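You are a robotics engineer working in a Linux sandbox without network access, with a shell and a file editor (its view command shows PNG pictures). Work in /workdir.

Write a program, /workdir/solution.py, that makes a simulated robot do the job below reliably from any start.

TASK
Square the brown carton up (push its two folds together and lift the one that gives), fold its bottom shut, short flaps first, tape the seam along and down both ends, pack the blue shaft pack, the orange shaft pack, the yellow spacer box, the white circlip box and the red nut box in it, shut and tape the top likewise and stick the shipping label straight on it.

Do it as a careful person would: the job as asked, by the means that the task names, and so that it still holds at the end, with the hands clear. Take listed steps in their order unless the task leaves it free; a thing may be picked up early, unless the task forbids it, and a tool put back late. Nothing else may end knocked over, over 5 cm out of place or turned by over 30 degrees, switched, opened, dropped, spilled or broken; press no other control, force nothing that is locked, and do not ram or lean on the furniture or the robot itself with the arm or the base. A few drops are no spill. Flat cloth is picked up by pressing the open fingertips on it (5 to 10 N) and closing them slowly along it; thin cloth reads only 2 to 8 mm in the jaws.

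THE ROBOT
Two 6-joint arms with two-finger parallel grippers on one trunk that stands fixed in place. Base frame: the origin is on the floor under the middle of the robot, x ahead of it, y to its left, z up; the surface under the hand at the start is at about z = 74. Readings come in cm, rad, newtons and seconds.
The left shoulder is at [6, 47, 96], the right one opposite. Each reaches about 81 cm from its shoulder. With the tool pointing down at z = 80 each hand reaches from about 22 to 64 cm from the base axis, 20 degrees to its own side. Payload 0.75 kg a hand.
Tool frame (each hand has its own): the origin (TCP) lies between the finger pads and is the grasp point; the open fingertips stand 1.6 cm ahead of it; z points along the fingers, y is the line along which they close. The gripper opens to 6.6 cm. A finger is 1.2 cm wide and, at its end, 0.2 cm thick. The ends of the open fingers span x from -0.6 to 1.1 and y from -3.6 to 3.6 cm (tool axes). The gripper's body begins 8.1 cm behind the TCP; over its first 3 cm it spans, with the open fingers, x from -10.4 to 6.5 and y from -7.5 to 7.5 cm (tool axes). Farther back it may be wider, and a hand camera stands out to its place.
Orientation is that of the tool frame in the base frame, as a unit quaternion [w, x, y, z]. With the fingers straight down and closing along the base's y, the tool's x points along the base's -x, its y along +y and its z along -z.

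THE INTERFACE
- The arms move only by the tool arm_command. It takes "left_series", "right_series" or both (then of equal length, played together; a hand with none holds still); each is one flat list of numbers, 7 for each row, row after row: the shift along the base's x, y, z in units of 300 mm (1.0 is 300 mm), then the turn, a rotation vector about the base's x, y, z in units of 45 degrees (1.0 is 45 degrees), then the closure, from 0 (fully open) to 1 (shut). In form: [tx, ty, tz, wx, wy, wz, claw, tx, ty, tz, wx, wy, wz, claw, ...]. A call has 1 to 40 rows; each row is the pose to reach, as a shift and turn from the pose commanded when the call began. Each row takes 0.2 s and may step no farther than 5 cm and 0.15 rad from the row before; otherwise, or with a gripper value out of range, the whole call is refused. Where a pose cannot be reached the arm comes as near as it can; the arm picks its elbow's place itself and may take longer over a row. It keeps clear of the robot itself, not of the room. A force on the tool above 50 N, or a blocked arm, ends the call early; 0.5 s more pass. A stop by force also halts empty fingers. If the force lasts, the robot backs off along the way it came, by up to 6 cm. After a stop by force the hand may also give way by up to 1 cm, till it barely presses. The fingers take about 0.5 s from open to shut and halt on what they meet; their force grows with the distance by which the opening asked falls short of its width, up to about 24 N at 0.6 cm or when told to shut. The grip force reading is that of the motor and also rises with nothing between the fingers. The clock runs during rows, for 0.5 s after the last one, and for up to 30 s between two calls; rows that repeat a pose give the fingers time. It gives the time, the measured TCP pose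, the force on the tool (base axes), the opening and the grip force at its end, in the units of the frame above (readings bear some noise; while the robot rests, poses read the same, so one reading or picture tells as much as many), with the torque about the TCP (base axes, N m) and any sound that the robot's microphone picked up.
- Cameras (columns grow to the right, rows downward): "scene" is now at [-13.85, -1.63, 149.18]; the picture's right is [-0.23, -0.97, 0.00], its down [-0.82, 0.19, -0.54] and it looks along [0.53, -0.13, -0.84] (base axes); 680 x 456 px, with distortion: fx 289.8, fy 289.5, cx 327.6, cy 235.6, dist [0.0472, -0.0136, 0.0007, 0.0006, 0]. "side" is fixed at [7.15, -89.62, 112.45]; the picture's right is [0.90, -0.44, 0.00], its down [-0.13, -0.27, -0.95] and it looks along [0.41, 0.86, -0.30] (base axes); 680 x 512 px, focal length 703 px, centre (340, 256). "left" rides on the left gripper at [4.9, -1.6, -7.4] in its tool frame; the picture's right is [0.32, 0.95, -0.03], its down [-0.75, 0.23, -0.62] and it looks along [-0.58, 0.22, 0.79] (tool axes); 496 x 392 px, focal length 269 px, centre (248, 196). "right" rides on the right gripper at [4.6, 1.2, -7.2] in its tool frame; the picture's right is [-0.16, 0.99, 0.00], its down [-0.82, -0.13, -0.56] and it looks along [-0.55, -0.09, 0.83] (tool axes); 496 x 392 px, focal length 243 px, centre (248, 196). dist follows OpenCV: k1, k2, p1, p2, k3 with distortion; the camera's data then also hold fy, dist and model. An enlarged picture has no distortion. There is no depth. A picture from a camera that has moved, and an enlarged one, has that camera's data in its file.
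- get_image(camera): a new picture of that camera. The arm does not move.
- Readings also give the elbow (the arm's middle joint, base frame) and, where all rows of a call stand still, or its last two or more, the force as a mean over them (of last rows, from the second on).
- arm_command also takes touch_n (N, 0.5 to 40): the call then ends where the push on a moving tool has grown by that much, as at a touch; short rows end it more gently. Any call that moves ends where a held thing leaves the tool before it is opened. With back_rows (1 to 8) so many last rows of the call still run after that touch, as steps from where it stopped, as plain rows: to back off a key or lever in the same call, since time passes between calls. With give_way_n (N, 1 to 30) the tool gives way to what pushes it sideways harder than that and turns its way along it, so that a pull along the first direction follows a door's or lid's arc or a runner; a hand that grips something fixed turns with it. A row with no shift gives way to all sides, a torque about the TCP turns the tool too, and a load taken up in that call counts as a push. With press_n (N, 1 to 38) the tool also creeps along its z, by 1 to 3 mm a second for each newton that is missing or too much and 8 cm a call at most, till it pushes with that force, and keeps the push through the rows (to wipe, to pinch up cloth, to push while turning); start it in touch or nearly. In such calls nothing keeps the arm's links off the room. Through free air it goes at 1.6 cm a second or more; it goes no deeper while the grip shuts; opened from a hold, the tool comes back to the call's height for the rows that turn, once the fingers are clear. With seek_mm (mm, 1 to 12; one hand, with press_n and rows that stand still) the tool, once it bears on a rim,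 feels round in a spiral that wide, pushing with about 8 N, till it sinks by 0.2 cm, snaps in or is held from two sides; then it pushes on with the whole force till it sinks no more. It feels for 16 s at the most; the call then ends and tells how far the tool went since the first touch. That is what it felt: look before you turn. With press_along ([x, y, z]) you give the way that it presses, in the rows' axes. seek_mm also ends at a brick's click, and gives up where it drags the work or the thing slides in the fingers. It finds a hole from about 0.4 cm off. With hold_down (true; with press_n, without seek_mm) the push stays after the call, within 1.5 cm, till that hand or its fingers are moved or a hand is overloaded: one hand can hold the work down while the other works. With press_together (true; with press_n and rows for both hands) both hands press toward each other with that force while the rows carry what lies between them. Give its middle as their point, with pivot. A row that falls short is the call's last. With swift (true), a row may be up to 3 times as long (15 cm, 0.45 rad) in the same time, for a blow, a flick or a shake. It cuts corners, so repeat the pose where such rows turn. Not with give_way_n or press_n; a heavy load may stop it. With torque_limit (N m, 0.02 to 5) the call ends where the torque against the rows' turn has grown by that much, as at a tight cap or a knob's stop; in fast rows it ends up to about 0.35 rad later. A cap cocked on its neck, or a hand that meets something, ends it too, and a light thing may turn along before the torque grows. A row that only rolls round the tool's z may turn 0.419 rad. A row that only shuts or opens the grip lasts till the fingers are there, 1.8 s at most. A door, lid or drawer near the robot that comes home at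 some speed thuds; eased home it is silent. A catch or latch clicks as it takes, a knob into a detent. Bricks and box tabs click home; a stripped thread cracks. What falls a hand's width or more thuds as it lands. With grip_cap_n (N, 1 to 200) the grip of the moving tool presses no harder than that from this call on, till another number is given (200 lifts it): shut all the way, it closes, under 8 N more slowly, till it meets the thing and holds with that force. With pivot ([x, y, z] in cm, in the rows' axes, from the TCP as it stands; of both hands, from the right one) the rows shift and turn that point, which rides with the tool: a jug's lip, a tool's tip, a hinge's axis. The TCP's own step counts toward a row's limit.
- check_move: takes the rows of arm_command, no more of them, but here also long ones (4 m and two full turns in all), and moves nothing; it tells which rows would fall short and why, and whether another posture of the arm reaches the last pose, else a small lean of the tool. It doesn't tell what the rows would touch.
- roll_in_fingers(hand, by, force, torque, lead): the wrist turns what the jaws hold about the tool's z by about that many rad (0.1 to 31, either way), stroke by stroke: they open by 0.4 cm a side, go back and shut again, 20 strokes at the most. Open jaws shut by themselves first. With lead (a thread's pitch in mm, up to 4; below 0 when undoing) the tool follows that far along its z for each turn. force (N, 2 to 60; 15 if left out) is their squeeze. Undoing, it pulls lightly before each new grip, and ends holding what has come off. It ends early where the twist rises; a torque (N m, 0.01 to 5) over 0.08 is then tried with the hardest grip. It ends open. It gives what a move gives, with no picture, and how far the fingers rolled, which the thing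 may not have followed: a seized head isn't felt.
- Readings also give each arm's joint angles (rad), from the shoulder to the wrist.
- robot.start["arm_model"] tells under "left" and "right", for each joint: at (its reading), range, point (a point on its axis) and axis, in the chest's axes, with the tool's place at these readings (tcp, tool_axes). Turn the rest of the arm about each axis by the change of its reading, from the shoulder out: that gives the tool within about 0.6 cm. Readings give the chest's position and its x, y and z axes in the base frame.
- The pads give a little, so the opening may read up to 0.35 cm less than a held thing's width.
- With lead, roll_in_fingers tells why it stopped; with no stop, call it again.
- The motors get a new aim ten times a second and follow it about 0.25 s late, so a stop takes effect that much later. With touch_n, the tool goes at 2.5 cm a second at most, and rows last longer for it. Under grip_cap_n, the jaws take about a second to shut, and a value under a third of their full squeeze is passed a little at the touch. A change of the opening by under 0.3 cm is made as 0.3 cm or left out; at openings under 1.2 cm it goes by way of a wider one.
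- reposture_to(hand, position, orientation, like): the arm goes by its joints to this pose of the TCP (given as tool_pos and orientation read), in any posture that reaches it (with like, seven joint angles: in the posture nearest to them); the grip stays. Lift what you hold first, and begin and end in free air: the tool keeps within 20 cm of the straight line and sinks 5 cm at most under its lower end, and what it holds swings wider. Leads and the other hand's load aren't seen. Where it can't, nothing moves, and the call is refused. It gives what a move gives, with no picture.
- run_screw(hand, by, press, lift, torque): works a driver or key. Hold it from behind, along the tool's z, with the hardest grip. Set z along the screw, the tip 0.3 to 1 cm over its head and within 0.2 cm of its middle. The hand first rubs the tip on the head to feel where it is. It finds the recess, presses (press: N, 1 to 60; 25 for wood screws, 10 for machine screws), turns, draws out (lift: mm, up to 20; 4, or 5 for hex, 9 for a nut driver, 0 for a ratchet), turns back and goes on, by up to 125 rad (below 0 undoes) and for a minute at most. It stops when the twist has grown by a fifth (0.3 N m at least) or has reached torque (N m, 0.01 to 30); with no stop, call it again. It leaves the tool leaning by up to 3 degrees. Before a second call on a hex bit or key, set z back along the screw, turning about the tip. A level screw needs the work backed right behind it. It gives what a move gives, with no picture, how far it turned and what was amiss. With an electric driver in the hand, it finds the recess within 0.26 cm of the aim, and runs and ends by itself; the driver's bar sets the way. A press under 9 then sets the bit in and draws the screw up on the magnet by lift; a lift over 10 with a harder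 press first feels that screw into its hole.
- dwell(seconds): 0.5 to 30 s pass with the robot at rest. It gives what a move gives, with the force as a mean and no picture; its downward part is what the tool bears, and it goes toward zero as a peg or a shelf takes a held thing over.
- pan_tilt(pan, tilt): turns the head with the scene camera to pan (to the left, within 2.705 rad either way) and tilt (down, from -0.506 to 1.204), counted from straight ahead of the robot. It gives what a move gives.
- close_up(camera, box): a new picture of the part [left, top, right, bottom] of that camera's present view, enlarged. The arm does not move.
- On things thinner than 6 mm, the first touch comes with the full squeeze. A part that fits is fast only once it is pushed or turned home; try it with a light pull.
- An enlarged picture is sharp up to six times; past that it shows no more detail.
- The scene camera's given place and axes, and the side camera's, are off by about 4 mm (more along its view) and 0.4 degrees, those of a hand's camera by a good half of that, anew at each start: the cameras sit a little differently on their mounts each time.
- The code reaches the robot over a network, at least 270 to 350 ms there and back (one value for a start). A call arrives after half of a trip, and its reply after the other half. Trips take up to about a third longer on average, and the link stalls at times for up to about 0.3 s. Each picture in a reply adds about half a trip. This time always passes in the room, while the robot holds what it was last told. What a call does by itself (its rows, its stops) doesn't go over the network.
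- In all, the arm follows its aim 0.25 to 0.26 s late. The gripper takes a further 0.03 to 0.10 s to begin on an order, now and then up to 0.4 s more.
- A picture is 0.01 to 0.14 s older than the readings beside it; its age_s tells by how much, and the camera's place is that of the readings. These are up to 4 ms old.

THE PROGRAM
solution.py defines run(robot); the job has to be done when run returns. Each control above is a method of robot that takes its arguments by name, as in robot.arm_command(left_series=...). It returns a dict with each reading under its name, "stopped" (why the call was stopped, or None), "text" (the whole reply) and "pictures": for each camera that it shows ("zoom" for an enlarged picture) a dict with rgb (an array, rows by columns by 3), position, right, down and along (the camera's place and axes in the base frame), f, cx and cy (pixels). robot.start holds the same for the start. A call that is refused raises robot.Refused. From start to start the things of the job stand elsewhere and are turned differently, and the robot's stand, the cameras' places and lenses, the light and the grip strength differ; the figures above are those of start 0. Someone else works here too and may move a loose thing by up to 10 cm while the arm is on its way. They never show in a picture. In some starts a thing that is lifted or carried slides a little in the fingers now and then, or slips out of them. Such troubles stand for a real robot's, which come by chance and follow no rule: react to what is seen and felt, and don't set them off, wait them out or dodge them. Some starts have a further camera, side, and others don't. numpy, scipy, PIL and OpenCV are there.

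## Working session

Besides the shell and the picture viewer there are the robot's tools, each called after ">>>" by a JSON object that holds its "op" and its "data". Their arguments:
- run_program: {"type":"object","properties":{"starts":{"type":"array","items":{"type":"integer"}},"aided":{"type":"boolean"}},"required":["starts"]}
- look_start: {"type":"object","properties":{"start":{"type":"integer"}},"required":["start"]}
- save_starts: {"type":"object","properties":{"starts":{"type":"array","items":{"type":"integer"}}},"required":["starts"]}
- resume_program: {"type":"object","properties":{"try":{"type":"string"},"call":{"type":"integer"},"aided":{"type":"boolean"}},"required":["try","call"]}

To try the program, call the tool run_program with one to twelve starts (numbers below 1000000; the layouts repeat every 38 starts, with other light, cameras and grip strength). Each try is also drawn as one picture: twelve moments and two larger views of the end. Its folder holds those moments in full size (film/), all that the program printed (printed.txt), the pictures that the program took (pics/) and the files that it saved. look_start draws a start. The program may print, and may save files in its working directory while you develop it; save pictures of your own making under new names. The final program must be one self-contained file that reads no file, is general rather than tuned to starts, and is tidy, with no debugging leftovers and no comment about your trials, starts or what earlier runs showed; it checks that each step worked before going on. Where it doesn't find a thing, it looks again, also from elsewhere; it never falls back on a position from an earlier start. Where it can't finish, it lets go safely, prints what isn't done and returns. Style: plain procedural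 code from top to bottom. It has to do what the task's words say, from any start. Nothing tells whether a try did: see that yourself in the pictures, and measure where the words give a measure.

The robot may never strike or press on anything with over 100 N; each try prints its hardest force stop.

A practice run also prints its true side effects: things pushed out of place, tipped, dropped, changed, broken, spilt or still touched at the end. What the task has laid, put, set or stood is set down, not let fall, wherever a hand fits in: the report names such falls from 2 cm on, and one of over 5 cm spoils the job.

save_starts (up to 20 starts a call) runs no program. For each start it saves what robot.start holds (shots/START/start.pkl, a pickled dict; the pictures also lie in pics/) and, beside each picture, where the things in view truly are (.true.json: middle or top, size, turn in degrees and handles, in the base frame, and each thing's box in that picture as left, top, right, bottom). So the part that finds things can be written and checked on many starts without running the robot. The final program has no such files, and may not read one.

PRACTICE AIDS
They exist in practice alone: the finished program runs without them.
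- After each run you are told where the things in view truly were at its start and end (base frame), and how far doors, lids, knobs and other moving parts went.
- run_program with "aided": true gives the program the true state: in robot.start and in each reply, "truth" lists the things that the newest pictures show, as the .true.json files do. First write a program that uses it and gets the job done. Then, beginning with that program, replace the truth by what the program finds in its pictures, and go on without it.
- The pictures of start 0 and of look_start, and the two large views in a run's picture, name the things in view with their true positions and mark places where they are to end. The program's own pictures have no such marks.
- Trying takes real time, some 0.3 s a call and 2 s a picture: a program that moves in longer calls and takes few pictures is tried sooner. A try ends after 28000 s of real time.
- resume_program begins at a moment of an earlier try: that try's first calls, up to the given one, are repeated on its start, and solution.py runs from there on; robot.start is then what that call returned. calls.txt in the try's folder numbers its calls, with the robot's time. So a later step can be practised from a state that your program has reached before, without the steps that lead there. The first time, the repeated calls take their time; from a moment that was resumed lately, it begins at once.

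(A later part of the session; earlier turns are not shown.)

>>> {"op": "run_program", "data": {"starts": [52,55,39,70,56,58,60,61,62,63,65,67], "aided": true}}

```text
start 52: the program ran to its end; ended at 1759 s after 790 calls; force stops 0; side effects: none; picture: runs/120_start52/film.png
truly, at the start (base frame, cm): brown carton middle [45.3, -5.0, 73.4], turned -94.0 degrees; blue shaft pack middle [61.6, 8.1, 74.4], turned -77.0 degrees; brown carton inside top [40.8, -4.7, 81.6], turned -94.0 degrees; orange shaft pack middle [65.4, -22.2, 74.4], turned -82.0 degrees; yellow spacer box middle [42.4, 28.3, 75.0], turned -28.0 degrees; white circlip box middle [39.8, 38.7, 75.0], turned -16.0 degrees; red nut box middle [29.1, 29.7, 75.0], turned 133.0 degrees; shipping label middle [63.6, 29.4, 80.5], turned -68.0 degrees; brown carton front bottom flap middle [36.1, -4.4, 73.4], turned to 0.0 degrees (shut 90.0, open 0.0); brown carton back bottom flap middle [35.1, -20.3, 74.3], turned to 0.0 degrees (shut 90.0, open 0.0); brown carton left bottom flap middle [36.9, 1.1, 74.1], turned to 0.0 degrees (shut 90.0, open 0.0); brown carton back wall middle [44.2, -20.9, 74.3], turned to 178.0 degrees (shut 90.0, open 0.0); brown carton left wall middle [45.6, 0.5, 74.1], turned to 2.0 degrees (shut 90.0, open 0.0); brown carton right bottom flap middle [35.2, -25.9, 73.7], turned to -0.0 degrees (shut 90.0, open 0.0); brown carton right wall middle [43.9, -26.5, 73.7], turned to 2.0 degrees (shut 90.0, open 0.0); brown carton front top flap middle [54.4, -5.6, 73.4], turned to 0.0 degrees (shut 90.0, open 0.0)
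truly, at the end (base frame, cm): brown carton middle [44.3, -11.9, 78.4], turned -52.0 degrees; blue shaft pack middle [39.9, -15.2, 75.3], turned -52.0 degrees; brown carton inside top [37.8, -16.9, 74.0], turned -52.0 degrees; orange shaft pack middle [35.9, -18.5, 75.3], turned 128.0 degrees; yellow spacer box middle [43.1, -23.8, 78.7], turned -51.0 degrees; white circlip box middle [32.2, -10.6, 78.7], turned -50.0 degrees; red nut box middle [37.4, -17.3, 78.7], turned 130.0 degrees; shipping label middle [40.8, -14.5, 83.7], turned -141.0 degrees
truly, parts that move: brown carton front bottom flap turns from 90 (shut) to 0 (open) degrees: 0 at the start, 0 to 90.3 on the way, 90 at the end; brown carton back bottom flap turns from 90 (shut) to 0 (open) degrees: 0 at the start, -0.2 to 90.3 on the way, 90 at the end; brown carton left bottom flap turns from 90 (shut) to 0 (open) degrees: 0 at the start, -14.2 to 101.1 on the way, 89.7 at the end; brown carton back wall turns from 90 (shut) to 0 (open) degrees: 178 at the start, 45 to 178 on the way, 89.5 at the end; brown carton left wall turns from 90 (shut) to 0 (open) degrees: 2 at the start, 2 to 98.4 on the way, 90.5 at the end; brown carton right bottom flap turns from 90 (shut) to 0 (open) degrees: -0 at the start, -9.6 to 110.1 on the way, 89.7 at the end; brown carton right wall turns from 90 (shut) to 0 (open) degrees: 2 at the start, 2 to 135 on the way, 90.5 at the end; brown carton front top flap turns from 90 (shut) to 0 (open) degrees: 0 at the start, -9.5 to 90.3 on the way, 90.2 at the end
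Trouble in packing the blue shaft pack: the blue shaft pack is too heavy at this reach.
Trouble in packing the orange shaft pack: the orange shaft pack is too heavy at this reach.
Trouble in packing the yellow spacer box: stopped in row 4 (left hand): the arm was blocked; the commanded pose is now the measured one.

start 55: the program ran to its end; ended at 1901 s after 832 calls; force stops 0; side effects: none; picture: runs/120_start55/film.png
truly, at the start (base frame, cm): brown carton middle [39.9, -7.1, 75.2], turned -85.0 degrees; blue shaft pack middle [64.0, -22.3, 76.3], turned 103.0 degrees; brown carton inside top [35.4, -7.5, 83.4], turned -85.0 degrees; orange shaft pack middle [62.1, 11.1, 76.3], turned -84.0 degrees; yellow spacer box middle [32.0, 18.1, 76.8], turned -3.0 degrees; white circlip box middle [37.8, 31.8, 76.8], turned 14.0 degrees; red nut box middle [44.1, 17.8, 76.8], turned -136.0 degrees; shipping label middle [49.2, 30.8, 82.4], turned -85.0 degrees; brown carton left bottom flap middle [30.6, -2.4, 75.9], turned to 0.0 degrees (shut 90.0, open 0.0); brown carton front bottom flap middle [30.8, -7.9, 75.2], turned to 0.0 degrees (shut 90.0, open 0.0); brown carton left wall middle [39.3, -1.6, 75.9], turned to 2.0 degrees (shut 90.0, open 0.0); brown carton back bottom flap middle [32.3, -23.9, 76.2], turned to 0.0 degrees (shut 90.0, open 0.0); brown carton back wall middle [41.4, -23.0, 76.2], turned to 178.0 degrees (shut 90.0, open 0.0); brown carton left top flap middle [48.1, -0.8, 75.9], turned to 0.0 degrees (shut 90.0, open 0.0); label feeder middle [51.8, 31.0, 78.6], turned -85.0 degrees; brown carton front top flap middle [49.0, -6.2, 75.2], turned to 0.0 degrees (shut 90.0, open 0.0)
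truly, at the end (base frame, cm): brown carton middle [44.1, -12.1, 80.3], turned -53.0 degrees; blue shaft pack middle [35.4, -18.8, 77.2], turned -54.0 degrees; brown carton inside top [37.6, -17.1, 75.8], turned -53.0 degrees; orange shaft pack middle [39.3, -15.6, 77.2], turned -52.0 degrees; yellow spacer box middle [32.6, -10.3, 80.5], turned 127.0 degrees; white circlip box middle [43.0, -24.3, 80.5], turned -53.0 degrees; red nut box middle [37.8, -17.1, 80.5], turned 128.0 degrees; shipping label middle [40.7, -14.9, 85.5], turned -142.0 degrees; red tape gun middle [48.0, -51.4, 77.8], turned -2.0 degrees
truly, parts that move: brown carton left bottom flap turns from 90 (shut) to 0 (open) degrees: 0 at the start, -15.4 to 105.1 on the way, 89.7 at the end; brown carton front bottom flap turns from 90 (shut) to 0 (open) degrees: 0 at the start, 0 to 90.3 on the way, 90 at the end; brown carton left wall turns from 90 (shut) to 0 (open) degrees: 2 at the start, 2 to 99.4 on the way, 90.3 at the end; brown carton back bottom flap turns from 90 (shut) to 0 (open) degrees: 0 at the start, -0.1 to 90.3 on the way, 90 at the end; brown carton back wall turns from 90 (shut) to 0 (open) degrees: 178 at the start, 45 to 178 on the way, 89.7 at the end; brown carton left top flap turns from 90 (shut) to 0 (open) degrees: 0 at the start, -14.8 to 105.1 on the way, 89.9 at the end; brown carton front top flap turns from 90 (shut) to 0 (open) degrees: 0 at the start, -9.8 to 90.3 on the way, 90.2 at the end; brown carton right bottom flap turns from 90 (shut) to 0 (open) degrees: -0 at the start, -15.5 to 108.8 on the way, 89.7 at the end
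Trouble in packing the orange shaft pack: the orange shaft pack is too heavy at this reach.

start 39: the program ran to its end; ended at 1870 s after 803 calls; force stops 0; side effects: none; picture: runs/120_start39/film.png
truly, at the start (base frame, cm): brown carton middle [45.8, -4.9, 74.0], turned -81.0 degrees; blue shaft pack middle [68.5, -23.2, 75.0], turned -75.0 degrees; brown carton inside top [41.4, -5.6, 82.2], turned -81.0 degrees; orange shaft pack middle [62.5, 7.3, 75.0], turned -80.0 degrees; yellow spacer box middle [38.8, 33.4, 75.5], turned -100.0 degrees; white circlip box middle [30.9, 21.8, 75.5], turned -109.0 degrees; red nut box middle [41.2, 18.1, 75.5], turned -128.0 degrees; shipping label middle [50.2, 29.2, 81.2], turned -81.0 degrees; label feeder middle [52.7, 29.7, 77.4], turned -81.0 degrees; brown carton left bottom flap middle [36.3, -0.8, 74.7], turned to 0.0 degrees (shut 90.0, open 0.0); brown carton left wall middle [44.9, 0.6, 74.7], turned to 2.0 degrees (shut 90.0, open 0.0); brown carton front bottom flap middle [36.8, -6.3, 74.0], turned to 0.0 degrees (shut 90.0, open 0.0); brown carton left top flap middle [53.6, 1.9, 74.7], turned to 0.0 degrees (shut 90.0, open 0.0); brown carton back bottom flap middle [39.3, -22.1, 75.0], turned to 0.0 degrees (shut 90.0, open 0.0); brown carton front top flap middle [54.8, -3.4, 74.0], turned to 0.0 degrees (shut 90.0, open 0.0); brown carton back wall middle [48.3, -20.7, 75.0], turned to 178.0 degrees (shut 90.0, open 0.0)
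truly, at the end (base frame, cm): brown carton middle [45.2, -11.7, 79.1], turned -51.0 degrees; blue shaft pack middle [40.7, -15.1, 76.0], turned -52.0 degrees; brown carton inside top [38.8, -16.9, 74.6], turned -51.0 degrees; orange shaft pack middle [36.5, -18.1, 76.0], turned -51.0 degrees; yellow spacer box middle [44.2, -23.0, 79.2], turned 129.0 degrees; white circlip box middle [33.5, -9.9, 79.2], turned 129.0 degrees; red nut box middle [38.9, -16.7, 79.2], turned 128.0 degrees; shipping label middle [41.9, -14.4, 84.3], turned -141.0 degrees
truly, parts that move: brown carton left bottom flap turns from 90 (shut) to 0 (open) degrees: 0 at the start, -14.2 to 104 on the way, 89.7 at the end; brown carton left wall turns from 90 (shut) to 0 (open) degrees: 2 at the start, 2 to 99.9 on the way, 91.5 at the end; brown carton front bottom flap turns from 90 (shut) to 0 (open) degrees: 0 at the start, -0.1 to 90.3 on the way, 90 at the end; brown carton left top flap turns from 90 (shut) to 0 (open) degrees: 0 at the start, -15.5 to 102.8 on the way, 89.9 at the end; brown carton back bottom flap turns from 90 (shut) to 0 (open) degrees: 0 at the start, -0.4 to 90.3 on the way, 90 at the end; brown carton front top flap turns from 90 (shut) to 0 (open) degrees: 0 at the start, -9.9 to 90.3 on the way, 90.2 at the end; brown carton back wall turns from 90 (shut) to 0 (open) degrees: 178 at the start, 45 to 178 on the way, 88.5 at the end; brown carton right bottom flap turns from 90 (shut) to 0 (open) degrees: -0 at the start, -10.5 to 108.2 on the way, 89.7 at the end

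start 70: the program ran to its end; ended at 1614 s after 703 calls; force stops 0; side effects: none; picture: runs/120_start70/film.png
truly, at the start (base frame, cm): brown carton middle [42.4, 6.1, 73.9], turned -84.0 degrees; blue shaft pack middle [64.1, -13.4, 75.0], turned 85.0 degrees; brown carton inside top [38.0, 5.6, 82.1], turned -84.0 degrees; orange shaft pack middle [63.8, 13.6, 75.0], turned -76.0 degrees; yellow spacer box middle [33.2, 35.6, 75.5], turned 41.0 degrees; white circlip box middle [30.7, 24.4, 75.5], turned -158.0 degrees; red nut box middle [33.7, 45.1, 75.5], turned 36.0 degrees; shipping label middle [48.4, 40.0, 81.1], turned -84.0 degrees; brown carton back bottom flap middle [35.1, -10.8, 74.9], turned to 0.0 degrees (shut 90.0, open 0.0); brown carton front bottom flap middle [33.4, 5.1, 73.9], turned to 0.0 degrees (shut 90.0, open 0.0); brown carton back wall middle [44.2, -9.8, 74.9], turned to 178.0 degrees (shut 90.0, open 0.0); brown carton left bottom flap middle [33.1, 10.6, 74.6], turned to 0.0 degrees (shut 90.0, open 0.0); brown carton right bottom flap middle [36.1, -16.2, 74.2], turned to -0.0 degrees (shut 90.0, open 0.0); brown carton left wall middle [41.8, 11.6, 74.6], turned to 2.0 degrees (shut 90.0, open 0.0); brown carton right wall middle [44.8, -15.3, 74.2], turned to 2.0 degrees (shut 90.0, open 0.0); label feeder middle [51.0, 40.2, 77.3], turned -84.0 degrees
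truly, at the end (base frame, cm): brown carton middle [43.6, -12.4, 79.0], turned -52.0 degrees; blue shaft pack middle [39.6, -15.5, 75.9], turned 127.0 degrees; brown carton inside top [37.1, -17.4, 74.5], turned -52.0 degrees; orange shaft pack middle [35.0, -18.8, 75.9], turned -52.0 degrees; yellow spacer box middle [42.5, -24.3, 79.2], turned -52.0 degrees; white circlip box middle [32.1, -10.6, 79.2], turned 127.0 degrees; red nut box middle [37.1, -17.6, 79.2], turned 128.0 degrees; shipping label middle [40.3, -15.3, 84.2], turned -142.0 degrees
truly, parts that move: brown carton back bottom flap turns from 90 (shut) to 0 (open) degrees: 0 at the start, -6.7 to 90.3 on the way, 90 at the end; brown carton front bottom flap turns from 90 (shut) to 0 (open) degrees: 0 at the start, -6.4 to 90.3 on the way, 90 at the end; brown carton back wall turns from 90 (shut) to 0 (open) degrees: 178 at the start, 45 to 178 on the way, 89.7 at the end; brown carton left bottom flap turns from 90 (shut) to 0 (open) degrees: 0 at the start, -14.4 to 105.9 on the way, 89.7 at the end; brown carton right bottom flap turns from 90 (shut) to 0 (open) degrees: -0 at the start, -10.5 to 109.1 on the way, 89.7 at the end; brown carton left wall turns from 90 (shut) to 0 (open) degrees: 2 at the start, 2 to 99.2 on the way, 90.3 at the end; brown carton right wall turns from 90 (shut) to 0 (open) degrees: 2 at the start, 2 to 135 on the way, 90.3 at the end; brown carton back top flap turns from 90 (shut) to 0 (open) degrees: 0 at the start, -10.1 to 90.3 on the way, 90.1 at the end

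start 56: the program ran to its end; ended at 1718 s after 730 calls; force stops 0; side effects: none; picture: runs/120_start56/film.png
truly, at the start (base frame, cm): brown carton middle [45.3, -2.2, 75.3], turned -93.0 degrees; blue shaft pack middle [66.9, 10.7, 76.3], turned 87.0 degrees; brown carton inside top [40.9, -1.9, 83.5], turned -93.0 degrees; orange shaft pack middle [68.2, -20.2, 76.3], turned -88.0 degrees; yellow spacer box middle [34.4, 21.1, 76.7], turned 40.0 degrees; white circlip box middle [42.2, 34.1, 76.7], turned -139.0 degrees; red nut box middle [51.0, 41.7, 76.7], turned -150.0 degrees; shipping label middle [54.0, 30.7, 82.4], turned -102.0 degrees; brown carton front bottom flap middle [36.2, -1.7, 75.3], turned to 0.0 degrees (shut 90.0, open 0.0); brown carton left bottom flap middle [36.9, 3.8, 76.0], turned to 0.0 degrees (shut 90.0, open 0.0); brown carton back bottom flap middle [35.3, -17.6, 76.2], turned to 0.0 degrees (shut 90.0, open 0.0); brown carton left wall middle [45.6, 3.3, 76.0], turned to 2.0 degrees (shut 90.0, open 0.0); label feeder middle [56.6, 30.2, 78.7], turned -102.0 degrees; brown carton back wall middle [44.4, -18.1, 76.2], turned to 178.0 degrees (shut 90.0, open 0.0); brown carton front top flap middle [54.4, -2.7, 75.3], turned to 0.0 degrees (shut 90.0, open 0.0); brown carton left top flap middle [54.3, 2.9, 76.0], turned to 0.0 degrees (shut 90.0, open 0.0)
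truly, at the end (base frame, cm): brown carton middle [45.5, -11.8, 80.4], turned -51.0 degrees; blue shaft pack middle [41.7, -14.4, 77.3], turned 135.0 degrees; brown carton inside top [39.1, -16.9, 75.9], turned -51.0 degrees; orange shaft pack middle [36.8, -18.4, 77.3], turned -53.0 degrees; yellow spacer box middle [44.8, -23.3, 79.4], turned 132.0 degrees; white circlip box middle [34.0, -9.9, 80.4], turned 129.0 degrees; red nut box middle [39.1, -16.8, 80.4], turned -52.0 degrees; shipping label middle [42.4, -14.3, 85.6], turned -140.0 degrees
truly, parts that move: brown carton front bottom flap turns from 90 (shut) to 0 (open) degrees: 0 at the start, -0.8 to 90.3 on the way, 90 at the end; brown carton left bottom flap turns from 90 (shut) to 0 (open) degrees: 0 at the start, -14.1 to 103.5 on the way, 89.7 at the end; brown carton back bottom flap turns from 90 (shut) to 0 (open) degrees: 0 at the start, -1.1 to 90.3 on the way, 90 at the end; brown carton left wall turns from 90 (shut) to 0 (open) degrees: 2 at the start, 2 to 98.9 on the way, 91.9 at the end; brown carton back wall turns from 90 (shut) to 0 (open) degrees: 178 at the start, 45 to 178 on the way, 88.1 at the end; brown carton front top flap turns from 90 (shut) to 0 (open) degrees: 0 at the start, -9.8 to 90.3 on the way, 90.2 at the end; brown carton left top flap turns from 90 (shut) to 0 (open) degrees: 0 at the start, -15.3 to 102.7 on the way, 89.9 at the end; brown carton back top flap turns from 90 (shut) to 0 (open) degrees: 0 at the start, -9.8 to 90.3 on the way, 90.1 at the end

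start 58: the program ran to its end; ended at 1910 s after 839 calls; force stops 0; side effects: none; picture: runs/120_start58/film.png
truly, at the start (base frame, cm): brown carton middle [44.3, -0.7, 74.1], turned -92.0 degrees; blue shaft pack middle [64.3, -24.6, 75.1], turned -84.0 degrees; brown carton inside top [39.8, -0.5, 82.2], turned -92.0 degrees; orange shaft pack middle [63.7, 7.4, 75.1], turned -90.0 degrees; yellow spacer box middle [42.9, 37.6, 75.4], turned 138.0 degrees; white circlip box middle [30.3, 18.5, 75.4], turned 103.0 degrees; red nut box middle [43.7, 28.4, 75.4], turned 12.0 degrees; shipping label middle [54.1, 31.2, 81.2], turned -89.0 degrees; brown carton back bottom flap middle [34.6, -16.3, 75.0], turned to 0.0 degrees (shut 90.0, open 0.0); brown carton front bottom flap middle [35.2, -0.3, 74.1], turned to 0.0 degrees (shut 90.0, open 0.0); brown carton back wall middle [43.7, -16.6, 75.0], turned to 178.0 degrees (shut 90.0, open 0.0); brown carton left bottom flap middle [35.8, 5.2, 74.7], turned to 0.0 degrees (shut 90.0, open 0.0); label feeder middle [56.7, 31.2, 77.4], turned -89.0 degrees; brown carton right bottom flap middle [34.7, -21.8, 74.3], turned to -0.0 degrees (shut 90.0, open 0.0); brown carton left wall middle [44.5, 4.9, 74.7], turned to 2.0 degrees (shut 90.0, open 0.0); brown carton right wall middle [43.5, -22.2, 74.3], turned to 2.0 degrees (shut 90.0, open 0.0)
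truly, at the end (base frame, cm): brown carton middle [44.9, -12.4, 79.1], turned -52.0 degrees; blue shaft pack middle [36.2, -19.1, 76.0], turned 128.0 degrees; brown carton inside top [38.4, -17.3, 74.7], turned -52.0 degrees; orange shaft pack middle [40.4, -15.7, 76.0], turned -52.0 degrees; yellow spacer box middle [43.7, -24.1, 79.2], turned 128.0 degrees; white circlip box middle [33.4, -10.4, 79.2], turned 128.0 degrees; red nut box middle [38.5, -17.5, 79.2], turned 128.0 degrees; shipping label middle [41.5, -15.1, 84.4], turned -141.0 degrees
truly, parts that move: brown carton back bottom flap turns from 90 (shut) to 0 (open) degrees: 0 at the start, 0 to 90.3 on the way, 90 at the end; brown carton front bottom flap turns from 90 (shut) to 0 (open) degrees: 0 at the start, 0 to 90.3 on the way, 90 at the end; brown carton back wall turns from 90 (shut) to 0 (open) degrees: 178 at the start, 45 to 178 on the way, 89 at the end; brown carton left bottom flap turns from 90 (shut) to 0 (open) degrees: 0 at the start, -14.7 to 106.2 on the way, 89.7 at the end; brown carton right bottom flap turns from 90 (shut) to 0 (open) degrees: -0 at the start, -9.8 to 108.9 on the way, 89.7 at the end; brown carton left wall turns from 90 (shut) to 0 (open) degrees: 2 at the start, 2 to 109.1 on the way, 91 at the end; brown carton right wall turns from 90 (shut) to 0 (open) degrees: 2 at the start, 2 to 135 on the way, 91 at the end; brown carton back top flap turns from 90 (shut) to 0 (open) degrees: 0 at the start, -9.8 to 90.3 on the way, 90.1 at the end
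Trouble in packing the blue shaft pack: stopped in row 7 (right hand): the arm was blocked; the commanded pose is now the measured one.
Trouble in packing the orange shaft pack: stopped in row 17 (left hand): the held thing left the tool; the commanded pose is now the measured one.
Trouble in packing the white circlip box: stopped in row 7 (left hand): the held thing left the tool; the commanded pose is now the measured one.

start 60: the program ran to its end; ended at 1690 s after 708 calls; force stops 0; side effects: none; picture: runs/120_start60/film.png
truly, at the start (base frame, cm): brown carton middle [47.5, -6.9, 75.3], turned -87.0 degrees; blue shaft pack middle [65.3, -20.6, 76.4], turned 86.0 degrees; brown carton inside top [43.1, -7.2, 83.5], turned -87.0 degrees; orange shaft pack middle [60.6, 10.5, 76.4], turned -60.0 degrees; yellow spacer box middle [36.1, 25.3, 76.8], turned -159.0 degrees; white circlip box middle [31.7, 15.5, 76.8], turned -173.0 degrees; red nut box middle [46.2, 31.1, 76.8], turned -108.0 degrees; shipping label middle [58.0, 30.3, 82.5], turned -80.0 degrees; brown carton left bottom flap middle [38.5, -1.9, 76.0], turned to 0.0 degrees (shut 90.0, open 0.0); brown carton front bottom flap middle [38.4, -7.4, 75.3], turned to 0.0 degrees (shut 90.0, open 0.0); brown carton left wall middle [47.2, -1.4, 76.0], turned to 2.0 degrees (shut 90.0, open 0.0); brown carton back bottom flap middle [39.3, -23.4, 76.3], turned to 0.0 degrees (shut 90.0, open 0.0); brown carton back wall middle [48.4, -22.9, 76.3], turned to 178.0 degrees (shut 90.0, open 0.0); brown carton left top flap middle [55.9, -0.9, 76.0], turned to 0.0 degrees (shut 90.0, open 0.0); brown carton right bottom flap middle [40.0, -28.9, 75.6], turned to -0.0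 degrees (shut 90.0, open 0.0); brown carton front top flap middle [56.6, -6.4, 75.3], turned to 0.0 degrees (shut 90.0, open 0.0)
truly, at the end (base frame, cm): brown carton middle [43.2, -11.5, 80.4], turned -52.0 degrees; blue shaft pack middle [34.1, -18.4, 77.3], turned 128.0 degrees; brown carton inside top [36.8, -16.6, 75.9], turned -52.0 degrees; orange shaft pack middle [38.6, -15.0, 77.3], turned -49.0 degrees; yellow spacer box middle [42.2, -23.2, 80.5], turned -52.0 degrees; white circlip box middle [31.5, -9.7, 80.5], turned 128.0 degrees; red nut box middle [36.8, -16.6, 80.5], turned 128.0 degrees; shipping label middle [39.6, -13.9, 85.7], turned -140.0 degrees
truly, parts that move: brown carton left bottom flap turns from 90 (shut) to 0 (open) degrees: 0 at the start, -14.8 to 103.3 on the way, 89.7 at the end; brown carton front bottom flap turns from 90 (shut) to 0 (open) degrees: 0 at the start, 0 to 90.3 on the way, 90 at the end; brown carton left wall turns from 90 (shut) to 0 (open) degrees: 2 at the start, 2 to 99 on the way, 92.1 at the end; brown carton back bottom flap turns from 90 (shut) to 0 (open) degrees: 0 at the start, -0.1 to 90.3 on the way, 90 at the end; brown carton back wall turns from 90 (shut) to 0 (open) degrees: 178 at the start, 45 to 178 on the way, 87.9 at the end; brown carton left top flap turns from 90 (shut) to 0 (open) degrees: 0 at the start, -15.3 to 102.5 on the way, 89.9 at the end; brown carton right bottom flap turns from 90 (shut) to 0 (open) degrees: -0 at the start, -15.7 to 112.3 on the way, 89.7 at the end; brown carton front top flap turns from 90 (shut) to 0 (open) degrees: 0 at the start, -9.4 to 90.3 on the way, 90.2 at the end

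start 61: the program ran to its end; ended at 1922 s after 803 calls; force stops 0; side effects: none; picture: runs/120_start61/film.png
truly, at the start (base frame, cm): blue shaft pack middle [53.2, -27.7, 75.0], turned -88.0 degrees; brown carton inside top [31.3, -3.3, 82.2], turned -93.0 degrees; orange shaft pack middle [56.5, 6.9, 75.0], turned 76.0 degrees; yellow spacer box middle [31.8, 19.6, 75.6], turned 159.0 degrees; white circlip box middle [31.5, 32.9, 75.6], turned -97.0 degrees; red nut box middle [48.6, 15.8, 75.7], turned 86.0 degrees; shipping label middle [44.4, 34.0, 81.1], turned -86.0 degrees; label feeder middle [47.0, 34.1, 77.4], turned -86.0 degrees; brown carton back wall middle [35.0, -19.5, 74.9], turned to 178.0 degrees (shut 90.0, open 0.0); brown carton left wall middle [36.0, 2.0, 74.7], turned to 2.0 degrees (shut 90.0, open 0.0); brown carton front bottom flap middle [26.6, -3.1, 74.0], turned to 0.0 degrees (shut 90.0, open 0.0); brown carton back bottom flap middle [25.9, -19.1, 74.9], turned to 0.0 degrees (shut 90.0, open 0.0); brown carton left bottom flap middle [27.2, 2.4, 74.7], turned to 0.0 degrees (shut 90.0, open 0.0); brown carton front top flap middle [44.8, -3.9, 74.0], turned to 0.0 degrees (shut 90.0, open 0.0); brown carton back top flap middle [44.1, -19.9, 74.9], turned to 0.0 degrees (shut 90.0, open 0.0); brown carton left top flap middle [44.7, 1.6, 74.7], turned to 0.0 degrees (shut 90.0, open 0.0)
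truly, at the end (base frame, cm): brown carton middle [41.5, -12.7, 79.0], turned -52.0 degrees; blue shaft pack middle [37.1, -16.0, 75.9], turned -52.0 degrees; brown carton inside top [35.0, -17.7, 74.6], turned -52.0 degrees; orange shaft pack middle [32.8, -19.1, 75.9], turned 127.0 degrees; yellow spacer box middle [40.3, -24.5, 79.3], turned -52.0 degrees; white circlip box middle [29.8, -10.9, 79.3], turned -52.0 degrees; red nut box middle [34.9, -17.8, 79.3], turned -53.0 degrees; shipping label middle [37.8, -15.3, 84.3], turned -142.0 degrees; red tape gun middle [39.7, -50.0, 76.5], turned 30.0 degrees
truly, parts that move: brown carton back wall turns from 90 (shut) to 0 (open) degrees: 178 at the start, 45 to 178 on the way, 88.1 at the end; brown carton left wall turns from 90 (shut) to 0 (open) degrees: 2 at the start, 2 to 99.7 on the way, 91.9 at the end; brown carton front bottom flap turns from 90 (shut) to 0 (open) degrees: 0 at the start, -8 to 90.3 on the way, 90 at the end; brown carton back bottom flap turns from 90 (shut) to 0 (open) degrees: 0 at the start, -7.1 to 90.3 on the way, 90 at the end; brown carton left bottom flap turns from 90 (shut) to 0 (open) degrees: 0 at the start, -15.1 to 105.2 on the way, 89.7 at the end; brown carton front top flap turns from 90 (shut) to 0 (open) degrees: 0 at the start, -9.5 to 90.3 on the way, 90.2 at the end; brown carton back top flap turns from 90 (shut) to 0 (open) degrees: 0 at the start, -9.9 to 90.3 on the way, 90.2 at the end; brown carton left top flap turns from 90 (shut) to 0 (open) degrees: 0 at the start, -14.8 to 103.4 on the way, 89.9 at the end
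Trouble in shutting and taping its bottom: stopped in row 12 (left hand): the arm was blocked (hand on something outside); the commanded pose is now the measured one.
Trouble in shutting and taping its bottom: stopped in row 15 (left hand): the arm was blocked (hand on something outside); the commanded pose is now the measured one.
Trouble in packing the orange shaft pack: the orange shaft pack was moved.

start 62: the program ran to its end; ended at 1516 s after 695 calls; force stops 1, the hardest at 72 N; side effects: none; picture: runs/120_start62/film.png
truly, at the start (base frame, cm): brown carton middle [36.4, -19.2, 74.4], turned -114.0 degrees; blue shaft pack middle [60.4, -13.1, 75.4], turned -114.0 degrees; brown carton inside top [32.3, -17.4, 82.5], turned -114.0 degrees; orange shaft pack middle [56.2, -41.7, 75.4], turned 79.0 degrees; yellow spacer box middle [48.9, 0.3, 76.1], turned -44.0 degrees; white circlip box middle [45.9, 14.1, 76.0], turned 115.0 degrees; red nut box middle [35.3, 10.8, 76.0], turned 37.0 degrees; shipping label middle [60.3, 12.0, 81.5], turned -109.0 degrees; brown carton left bottom flap middle [30.6, -10.7, 75.0], turned to 0.0 degrees (shut 90.0, open 0.0); brown carton back wall middle [30.0, -33.9, 75.3], turned to 178.0 degrees (shut 90.0, open 0.0); brown carton left wall middle [38.6, -14.2, 75.0], turned to 2.0 degrees (shut 90.0, open 0.0); brown carton front top flap middle [44.8, -22.9, 74.4], turned to 0.0 degrees (shut 90.0, open 0.0); brown carton front bottom flap middle [28.0, -15.5, 74.4], turned to 0.0 degrees (shut 90.0, open 0.0); brown carton back top flap middle [38.3, -37.5, 75.3], turned to 0.0 degrees (shut 90.0, open 0.0); brown carton back bottom flap middle [21.6, -30.2, 75.3], turned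 to 0.0 degrees (shut 90.0, open 0.0); brown carton left top flap middle [46.6, -17.7, 75.0], turned to 0.0 degrees (shut 90.0, open 0.0)
truly, at the end (base frame, cm): brown carton middle [29.3, -21.7, 87.3], turned -58.0 degrees; blue shaft pack middle [60.4, -13.1, 75.4], turned -114.0 degrees; brown carton inside top [36.3, -17.4, 91.8], turned -58.0 degrees; orange shaft pack middle [56.2, -41.7, 75.4], turned 79.0 degrees; yellow spacer box middle [41.8, 26.6, 76.0], turned 91.0 degrees; white circlip box middle [31.7, 19.1, 76.0], turned -90.0 degrees; red nut box middle [33.7, 28.9, 76.0], turned -89.0 degrees; shipping label middle [60.3, 12.0, 81.5], turned -109.0 degrees; brown carton right bottom flap middle [41.1, -25.4, 92.3], turned to 85.7 degrees (shut 90.0, open 0.0); brown carton front bottom flap middle [27.6, -22.7, 95.9], turned to -29.9 degrees (shut 90.0, open 0.0); brown carton right wall middle [43.3, -28.7, 87.3], turned to 92.0 degrees (shut 90.0, open 0.0); red tape gun middle [42.3, -65.3, 76.9], turned 12.0 degrees
truly, parts that move: brown carton left bottom flap turns from 90 (shut) to 0 (open) degrees: 0 at the start, -15.3 to 103.8 on the way, 88.7 at the end; brown carton back wall turns from 90 (shut) to 0 (open) degrees: 178 at the start, 45 to 178 on the way, 88 at the end; brown carton left wall turns from 90 (shut) to 0 (open) degrees: 2 at the start, 2 to 98.2 on the way, 92 at the end; brown carton front top flap turns from 90 (shut) to 0 (open) degrees: 0 at the start, 0 to 2.1 on the way, 1.4 at the end; brown carton front bottom flap turns from 90 (shut) to 0 (open) degrees: 0 at the start, -38.8 to 1.3 on the way, -29.9 at the end; brown carton back top flap turns from 90 (shut) to 0 (open) degrees: 0 at the start,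 -0.7 to 1.2 on the way, -0.6 at the end; brown carton back bottom flap turns from 90 (shut) to 0 (open) degrees: 0 at the start, 0 to 90.3 on the way, 51.6 at the end; brown carton left top flap turns from 90 (shut) to 0 (open) degrees: 0 at the start, 0 to 0 on the way, 0 at the end
Trouble in squaring the carton up: stopped in row 7 (right hand): the force on the tool passed its limit at 72 N (the readings are from after the stop); the commanded pose is now the measured one.
Trouble in shutting and taping its bottom: the carton is not as expected.
Trouble in shutting and taping its bottom: the carton is not as expected.
Trouble in shutting and taping its bottom: the carton is not as expected.
Trouble in shutting and taping its bottom: the carton is not as expected.
Trouble in shutting and taping its bottom: the carton is not as expected.
Not done: shutting and taping its bottom, bringing it to the packing place, turning it over, spreading its flaps, packing the blue shaft pack, packing the orange shaft pack, packing the yellow spacer box, packing the white circlip box, packing the red nut box, bringing it back to the taping place, shutting and taping its top, putting the tape gun back, sticking the label on.

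start 63: the program ran to its end; ended at 1787 s after 753 calls; force stops 0; side effects: none; picture: runs/120_start63/film.png
truly, at the start (base frame, cm): brown carton middle [41.4, -7.2, 75.1], turned -65.0 degrees; blue shaft pack middle [70.2, -19.2, 76.2], turned 103.0 degrees; brown carton inside top [37.4, -9.1, 83.3], turned -65.0 degrees; orange shaft pack middle [64.6, 9.0, 76.2], turned 129.0 degrees; yellow spacer box middle [33.1, 22.7, 76.8], turned -73.0 degrees; white circlip box middle [47.1, 17.5, 76.8], turned -128.0 degrees; red nut box middle [45.2, 27.7, 76.8], turned -94.0 degrees; shipping label middle [58.1, 30.2, 82.3], turned -57.0 degrees; brown carton left bottom flap middle [31.2, -5.9, 75.8], turned to 0.0 degrees (shut 90.0, open 0.0); brown carton front bottom flap middle [33.1, -11.0, 75.1], turned to 0.0 degrees (shut 90.0, open 0.0); brown carton left wall middle [39.1, -2.2, 75.8], turned to 2.0 degrees (shut 90.0, open 0.0); brown carton back bottom flap middle [39.9, -25.5, 76.1], turned to 0.0 degrees (shut 90.0, open 0.0); brown carton left top flap middle [47.0, 1.5, 75.8], turned to 0.0 degrees (shut 90.0, open 0.0); brown carton back wall middle [48.2, -21.7, 76.1], turned to 178.0 degrees (shut 90.0, open 0.0); brown carton front top flap middle [49.7, -3.3, 75.1], turned to 0.0 degrees (shut 90.0, open 0.0); brown carton right bottom flap middle [42.5, -30.4, 75.4], turned to -0.0 degrees (shut 90.0, open 0.0)
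truly, at the end (base frame, cm): brown carton middle [44.9, -11.8, 80.2], turned -51.0 degrees; blue shaft pack middle [36.3, -18.4, 77.1], turned 130.0 degrees; brown carton inside top [38.5, -16.9, 75.7], turned -51.0 degrees; orange shaft pack middle [40.4, -15.2, 77.1], turned 129.0 degrees; yellow spacer box middle [44.0, -23.2, 80.5], turned -51.0 degrees; white circlip box middle [33.2, -10.3, 80.5], turned 129.0 degrees; red nut box middle [38.4, -17.1, 80.5], turned 128.0 degrees; shipping label middle [41.1, -14.1, 85.5], turned -141.0 degrees
truly, parts that move: brown carton left bottom flap turns from 90 (shut) to 0 (open) degrees: 0 at the start, -15.4 to 102 on the way, 89.7 at the end; brown carton front bottom flap turns from 90 (shut) to 0 (open) degrees: 0 at the start, 0 to 90.3 on the way, 90 at the end; brown carton left wall turns from 90 (shut) to 0 (open) degrees: 2 at the start, 2 to 98.3 on the way, 92 at the end; brown carton back bottom flap turns from 90 (shut) to 0 (open) degrees: 0 at the start, -0.2 to 90.3 on the way, 90 at the end; brown carton left top flap turns from 90 (shut) to 0 (open) degrees: 0 at the start, -15.7 to 102.2 on the way, 89.9 at the end; brown carton back wall turns from 90 (shut) to 0 (open) degrees: 178 at the start, 45 to 178 on the way, 88 at the end; brown carton front top flap turns from 90 (shut) to 0 (open) degrees: 0 at the start, -8.8 to 90.3 on the way, 90.2 at the end; brown carton right bottom flap turns from 90 (shut) to 0 (open) degrees: -0 at the start, -10.3 to 110.3 on the way, 89.7 at the end

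start 65: the program ran to its end; ended at 1907 s after 833 calls; force stops 0; side effects: none; picture: runs/120_start65/film.png
truly, at the start (base frame, cm): brown carton middle [37.6, -14.5, 73.9], turned -91.0 degrees; blue shaft pack middle [59.6, -3.9, 75.0], turned -72.0 degrees; brown carton inside top [33.1, -14.4, 82.1], turned -91.0 degrees; orange shaft pack middle [58.2, -29.7, 75.0], turned -89.0 degrees; yellow spacer box middle [46.3, 10.0, 75.3], turned 172.0 degrees; white circlip box middle [46.1, 19.9, 75.3], turned -110.0 degrees; red nut box middle [31.6, 7.2, 75.5], turned -167.0 degrees; shipping label middle [63.0, 15.8, 81.1], turned -91.0 degrees; brown carton back wall middle [37.2, -30.5, 74.9], turned to 178.0 degrees (shut 90.0, open 0.0); brown carton left bottom flap middle [28.9, -8.8, 74.6], turned to 0.0 degrees (shut 90.0, open 0.0); brown carton back bottom flap middle [28.1, -30.3, 74.9], turned to 0.0 degrees (shut 90.0, open 0.0); brown carton front bottom flap middle [28.4, -14.3, 73.9], turned to 0.0 degrees (shut 90.0, open 0.0); brown carton left wall middle [37.7, -9.0, 74.6], turned to 2.0 degrees (shut 90.0, open 0.0); brown carton back top flap middle [46.3, -30.7, 74.9], turned to 0.0 degrees (shut 90.0, open 0.0); brown carton front top flap middle [46.7, -14.7, 73.9], turned to 0.0 degrees (shut 90.0, open 0.0); brown carton left top flap middle [46.4, -9.2, 74.6], turned to 0.0 degrees (shut 90.0, open 0.0)
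truly, at the end (base frame, cm): brown carton middle [43.2, -12.6, 79.0], turned -53.0 degrees; blue shaft pack middle [38.8, -15.8, 75.9], turned -53.0 degrees; brown carton inside top [36.7, -17.5, 74.5], turned -53.0 degrees; orange shaft pack middle [34.6, -19.1, 75.9], turned 127.0 degrees; yellow spacer box middle [42.0, -23.8, 79.1], turned 128.0 degrees; white circlip box middle [31.7, -10.7, 79.1], turned 127.0 degrees; red nut box middle [36.7, -17.6, 79.1], turned 128.0 degrees; shipping label middle [39.8, -14.9, 84.2], turned -141.0 degrees; red tape gun middle [46.3, -59.7, 76.5], turned 63.0 degrees
truly, parts that move: brown carton back wall turns from 90 (shut) to 0 (open) degrees: 178 at the start, 45 to 178 on the way, 88.2 at the end; brown carton left bottom flap turns from 90 (shut) to 0 (open) degrees: 0 at the start, -16.2 to 105.2 on the way, 89.7 at the end; brown carton back bottom flap turns from 90 (shut) to 0 (open) degrees: 0 at the start, -8.3 to 90.3 on the way, 90 at the end; brown carton front bottom flap turns from 90 (shut) to 0 (open) degrees: 0 at the start, -8.7 to 90.3 on the way, 90 at the end; brown carton left wall turns from 90 (shut) to 0 (open) degrees: 2 at the start, 2 to 97.7 on the way, 91.8 at the end; brown carton back top flap turns from 90 (shut) to 0 (open) degrees: 0 at the start, -10.3 to 90.3 on the way, 90.1 at the end; brown carton front top flap turns from 90 (shut) to 0 (open) degrees: 0 at the start, -9.5 to 90.3 on the way, 90.2 at the end; brown carton left top flap turns from 90 (shut) to 0 (open) degrees: 0 at the start, -15.3 to 103.5 on the way, 89.9 at the end
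Trouble in shutting and taping its bottom: stopped in row 14 (left hand): the arm was blocked (hand on something outside); the commanded pose is now the measured one.
Trouble in packing the orange shaft pack: stopped in row 7 (left hand): the held thing left the tool; the commanded pose is now the measured one.
Trouble in packing the yellow spacer box: the yellow spacer box was moved.

start 67: the program ran to its end; ended at 1606 s after 690 calls; force stops 0; side effects: none; picture: runs/120_start67/film.png
truly, at the start (base frame, cm): brown carton middle [41.4, -12.5, 73.9], turned -107.0 degrees; blue shaft pack middle [58.3, -39.5, 75.0], turned -104.0 degrees; brown carton inside top [37.1, -11.2, 82.1], turned -107.0 degrees; orange shaft pack middle [63.1, -6.0, 75.0], turned -111.0 degrees; yellow spacer box middle [32.9, 14.5, 75.4], turned 158.0 degrees; white circlip box middle [48.0, 27.0, 75.4], turned 87.0 degrees; red nut box middle [45.3, 10.9, 75.4], turned 59.0 degrees; shipping label middle [60.4, 18.5, 81.1], turned -109.0 degrees; brown carton left bottom flap middle [34.6, -4.7, 74.6], turned to 0.0 degrees (shut 90.0, open 0.0); brown carton left wall middle [43.0, -7.3, 74.6], turned to 2.0 degrees (shut 90.0, open 0.0); brown carton front bottom flap middle [32.6, -9.8, 73.9], turned to 0.0 degrees (shut 90.0, open 0.0); brown carton back bottom flap middle [27.9, -25.1, 74.9], turned to 0.0 degrees (shut 90.0, open 0.0); brown carton back wall middle [36.6, -27.8, 74.9], turned to 178.0 degrees (shut 90.0, open 0.0); brown carton left top flap middle [51.3, -9.9, 74.6], turned to 0.0 degrees (shut 90.0, open 0.0); brown carton front top flap middle [50.1, -15.2, 73.9], turned to 0.0 degrees (shut 90.0, open 0.0); brown carton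 right bottom flap middle [26.6, -30.5, 74.2], turned to -0.0 degrees (shut 90.0, open 0.0)
truly, at the end (base frame, cm): brown carton middle [42.8, -10.6, 79.0], turned -53.0 degrees; blue shaft pack middle [38.6, -13.5, 75.9], turned -52.0 degrees; brown carton inside top [36.3, -15.6, 74.5], turned -53.0 degrees; orange shaft pack middle [34.1, -16.7, 75.9], turned -53.0 degrees; yellow spacer box middle [41.4, -22.1, 79.1], turned -52.0 degrees; white circlip box middle [31.0, -8.8, 79.1], turned 128.0 degrees; red nut box middle [36.1, -15.5, 79.1], turned -53.0 degrees; shipping label middle [38.9, -13.3, 84.3], turned -142.0 degrees; red tape gun middle [43.6, -61.3, 76.5], turned -17.0 degrees
truly, parts that move: brown carton left bottom flap turns from 90 (shut) to 0 (open) degrees: 0 at the start, -13.8 to 103.8 on the way, 89.7 at the end; brown carton left wall turns from 90 (shut) to 0 (open) degrees: 2 at the start, 2 to 99.1 on the way, 91.9 at the end; brown carton front bottom flap turns from 90 (shut) to 0 (open) degrees: 0 at the start, 0 to 90.3 on the way, 90 at the end; brown carton back bottom flap turns from 90 (shut) to 0 (open) degrees: 0 at the start, 0 to 90.3 on the way, 90 at the end; brown carton back wall turns from 90 (shut) to 0 (open) degrees: 178 at the start, 45 to 178 on the way, 88.1 at the end; brown carton left top flap turns from 90 (shut) to 0 (open) degrees: 0 at the start, -15 to 103.4 on the way, 89.9 at the end; brown carton front top flap turns from 90 (shut) to 0 (open) degrees: 0 at the start, -9.3 to 90.3 on the way, 90.2 at the end; brown carton right bottom flap turns from 90 (shut) to 0 (open) degrees: -0 at the start, -15.2 to 109.3 on the way, 89.7 at the end
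```

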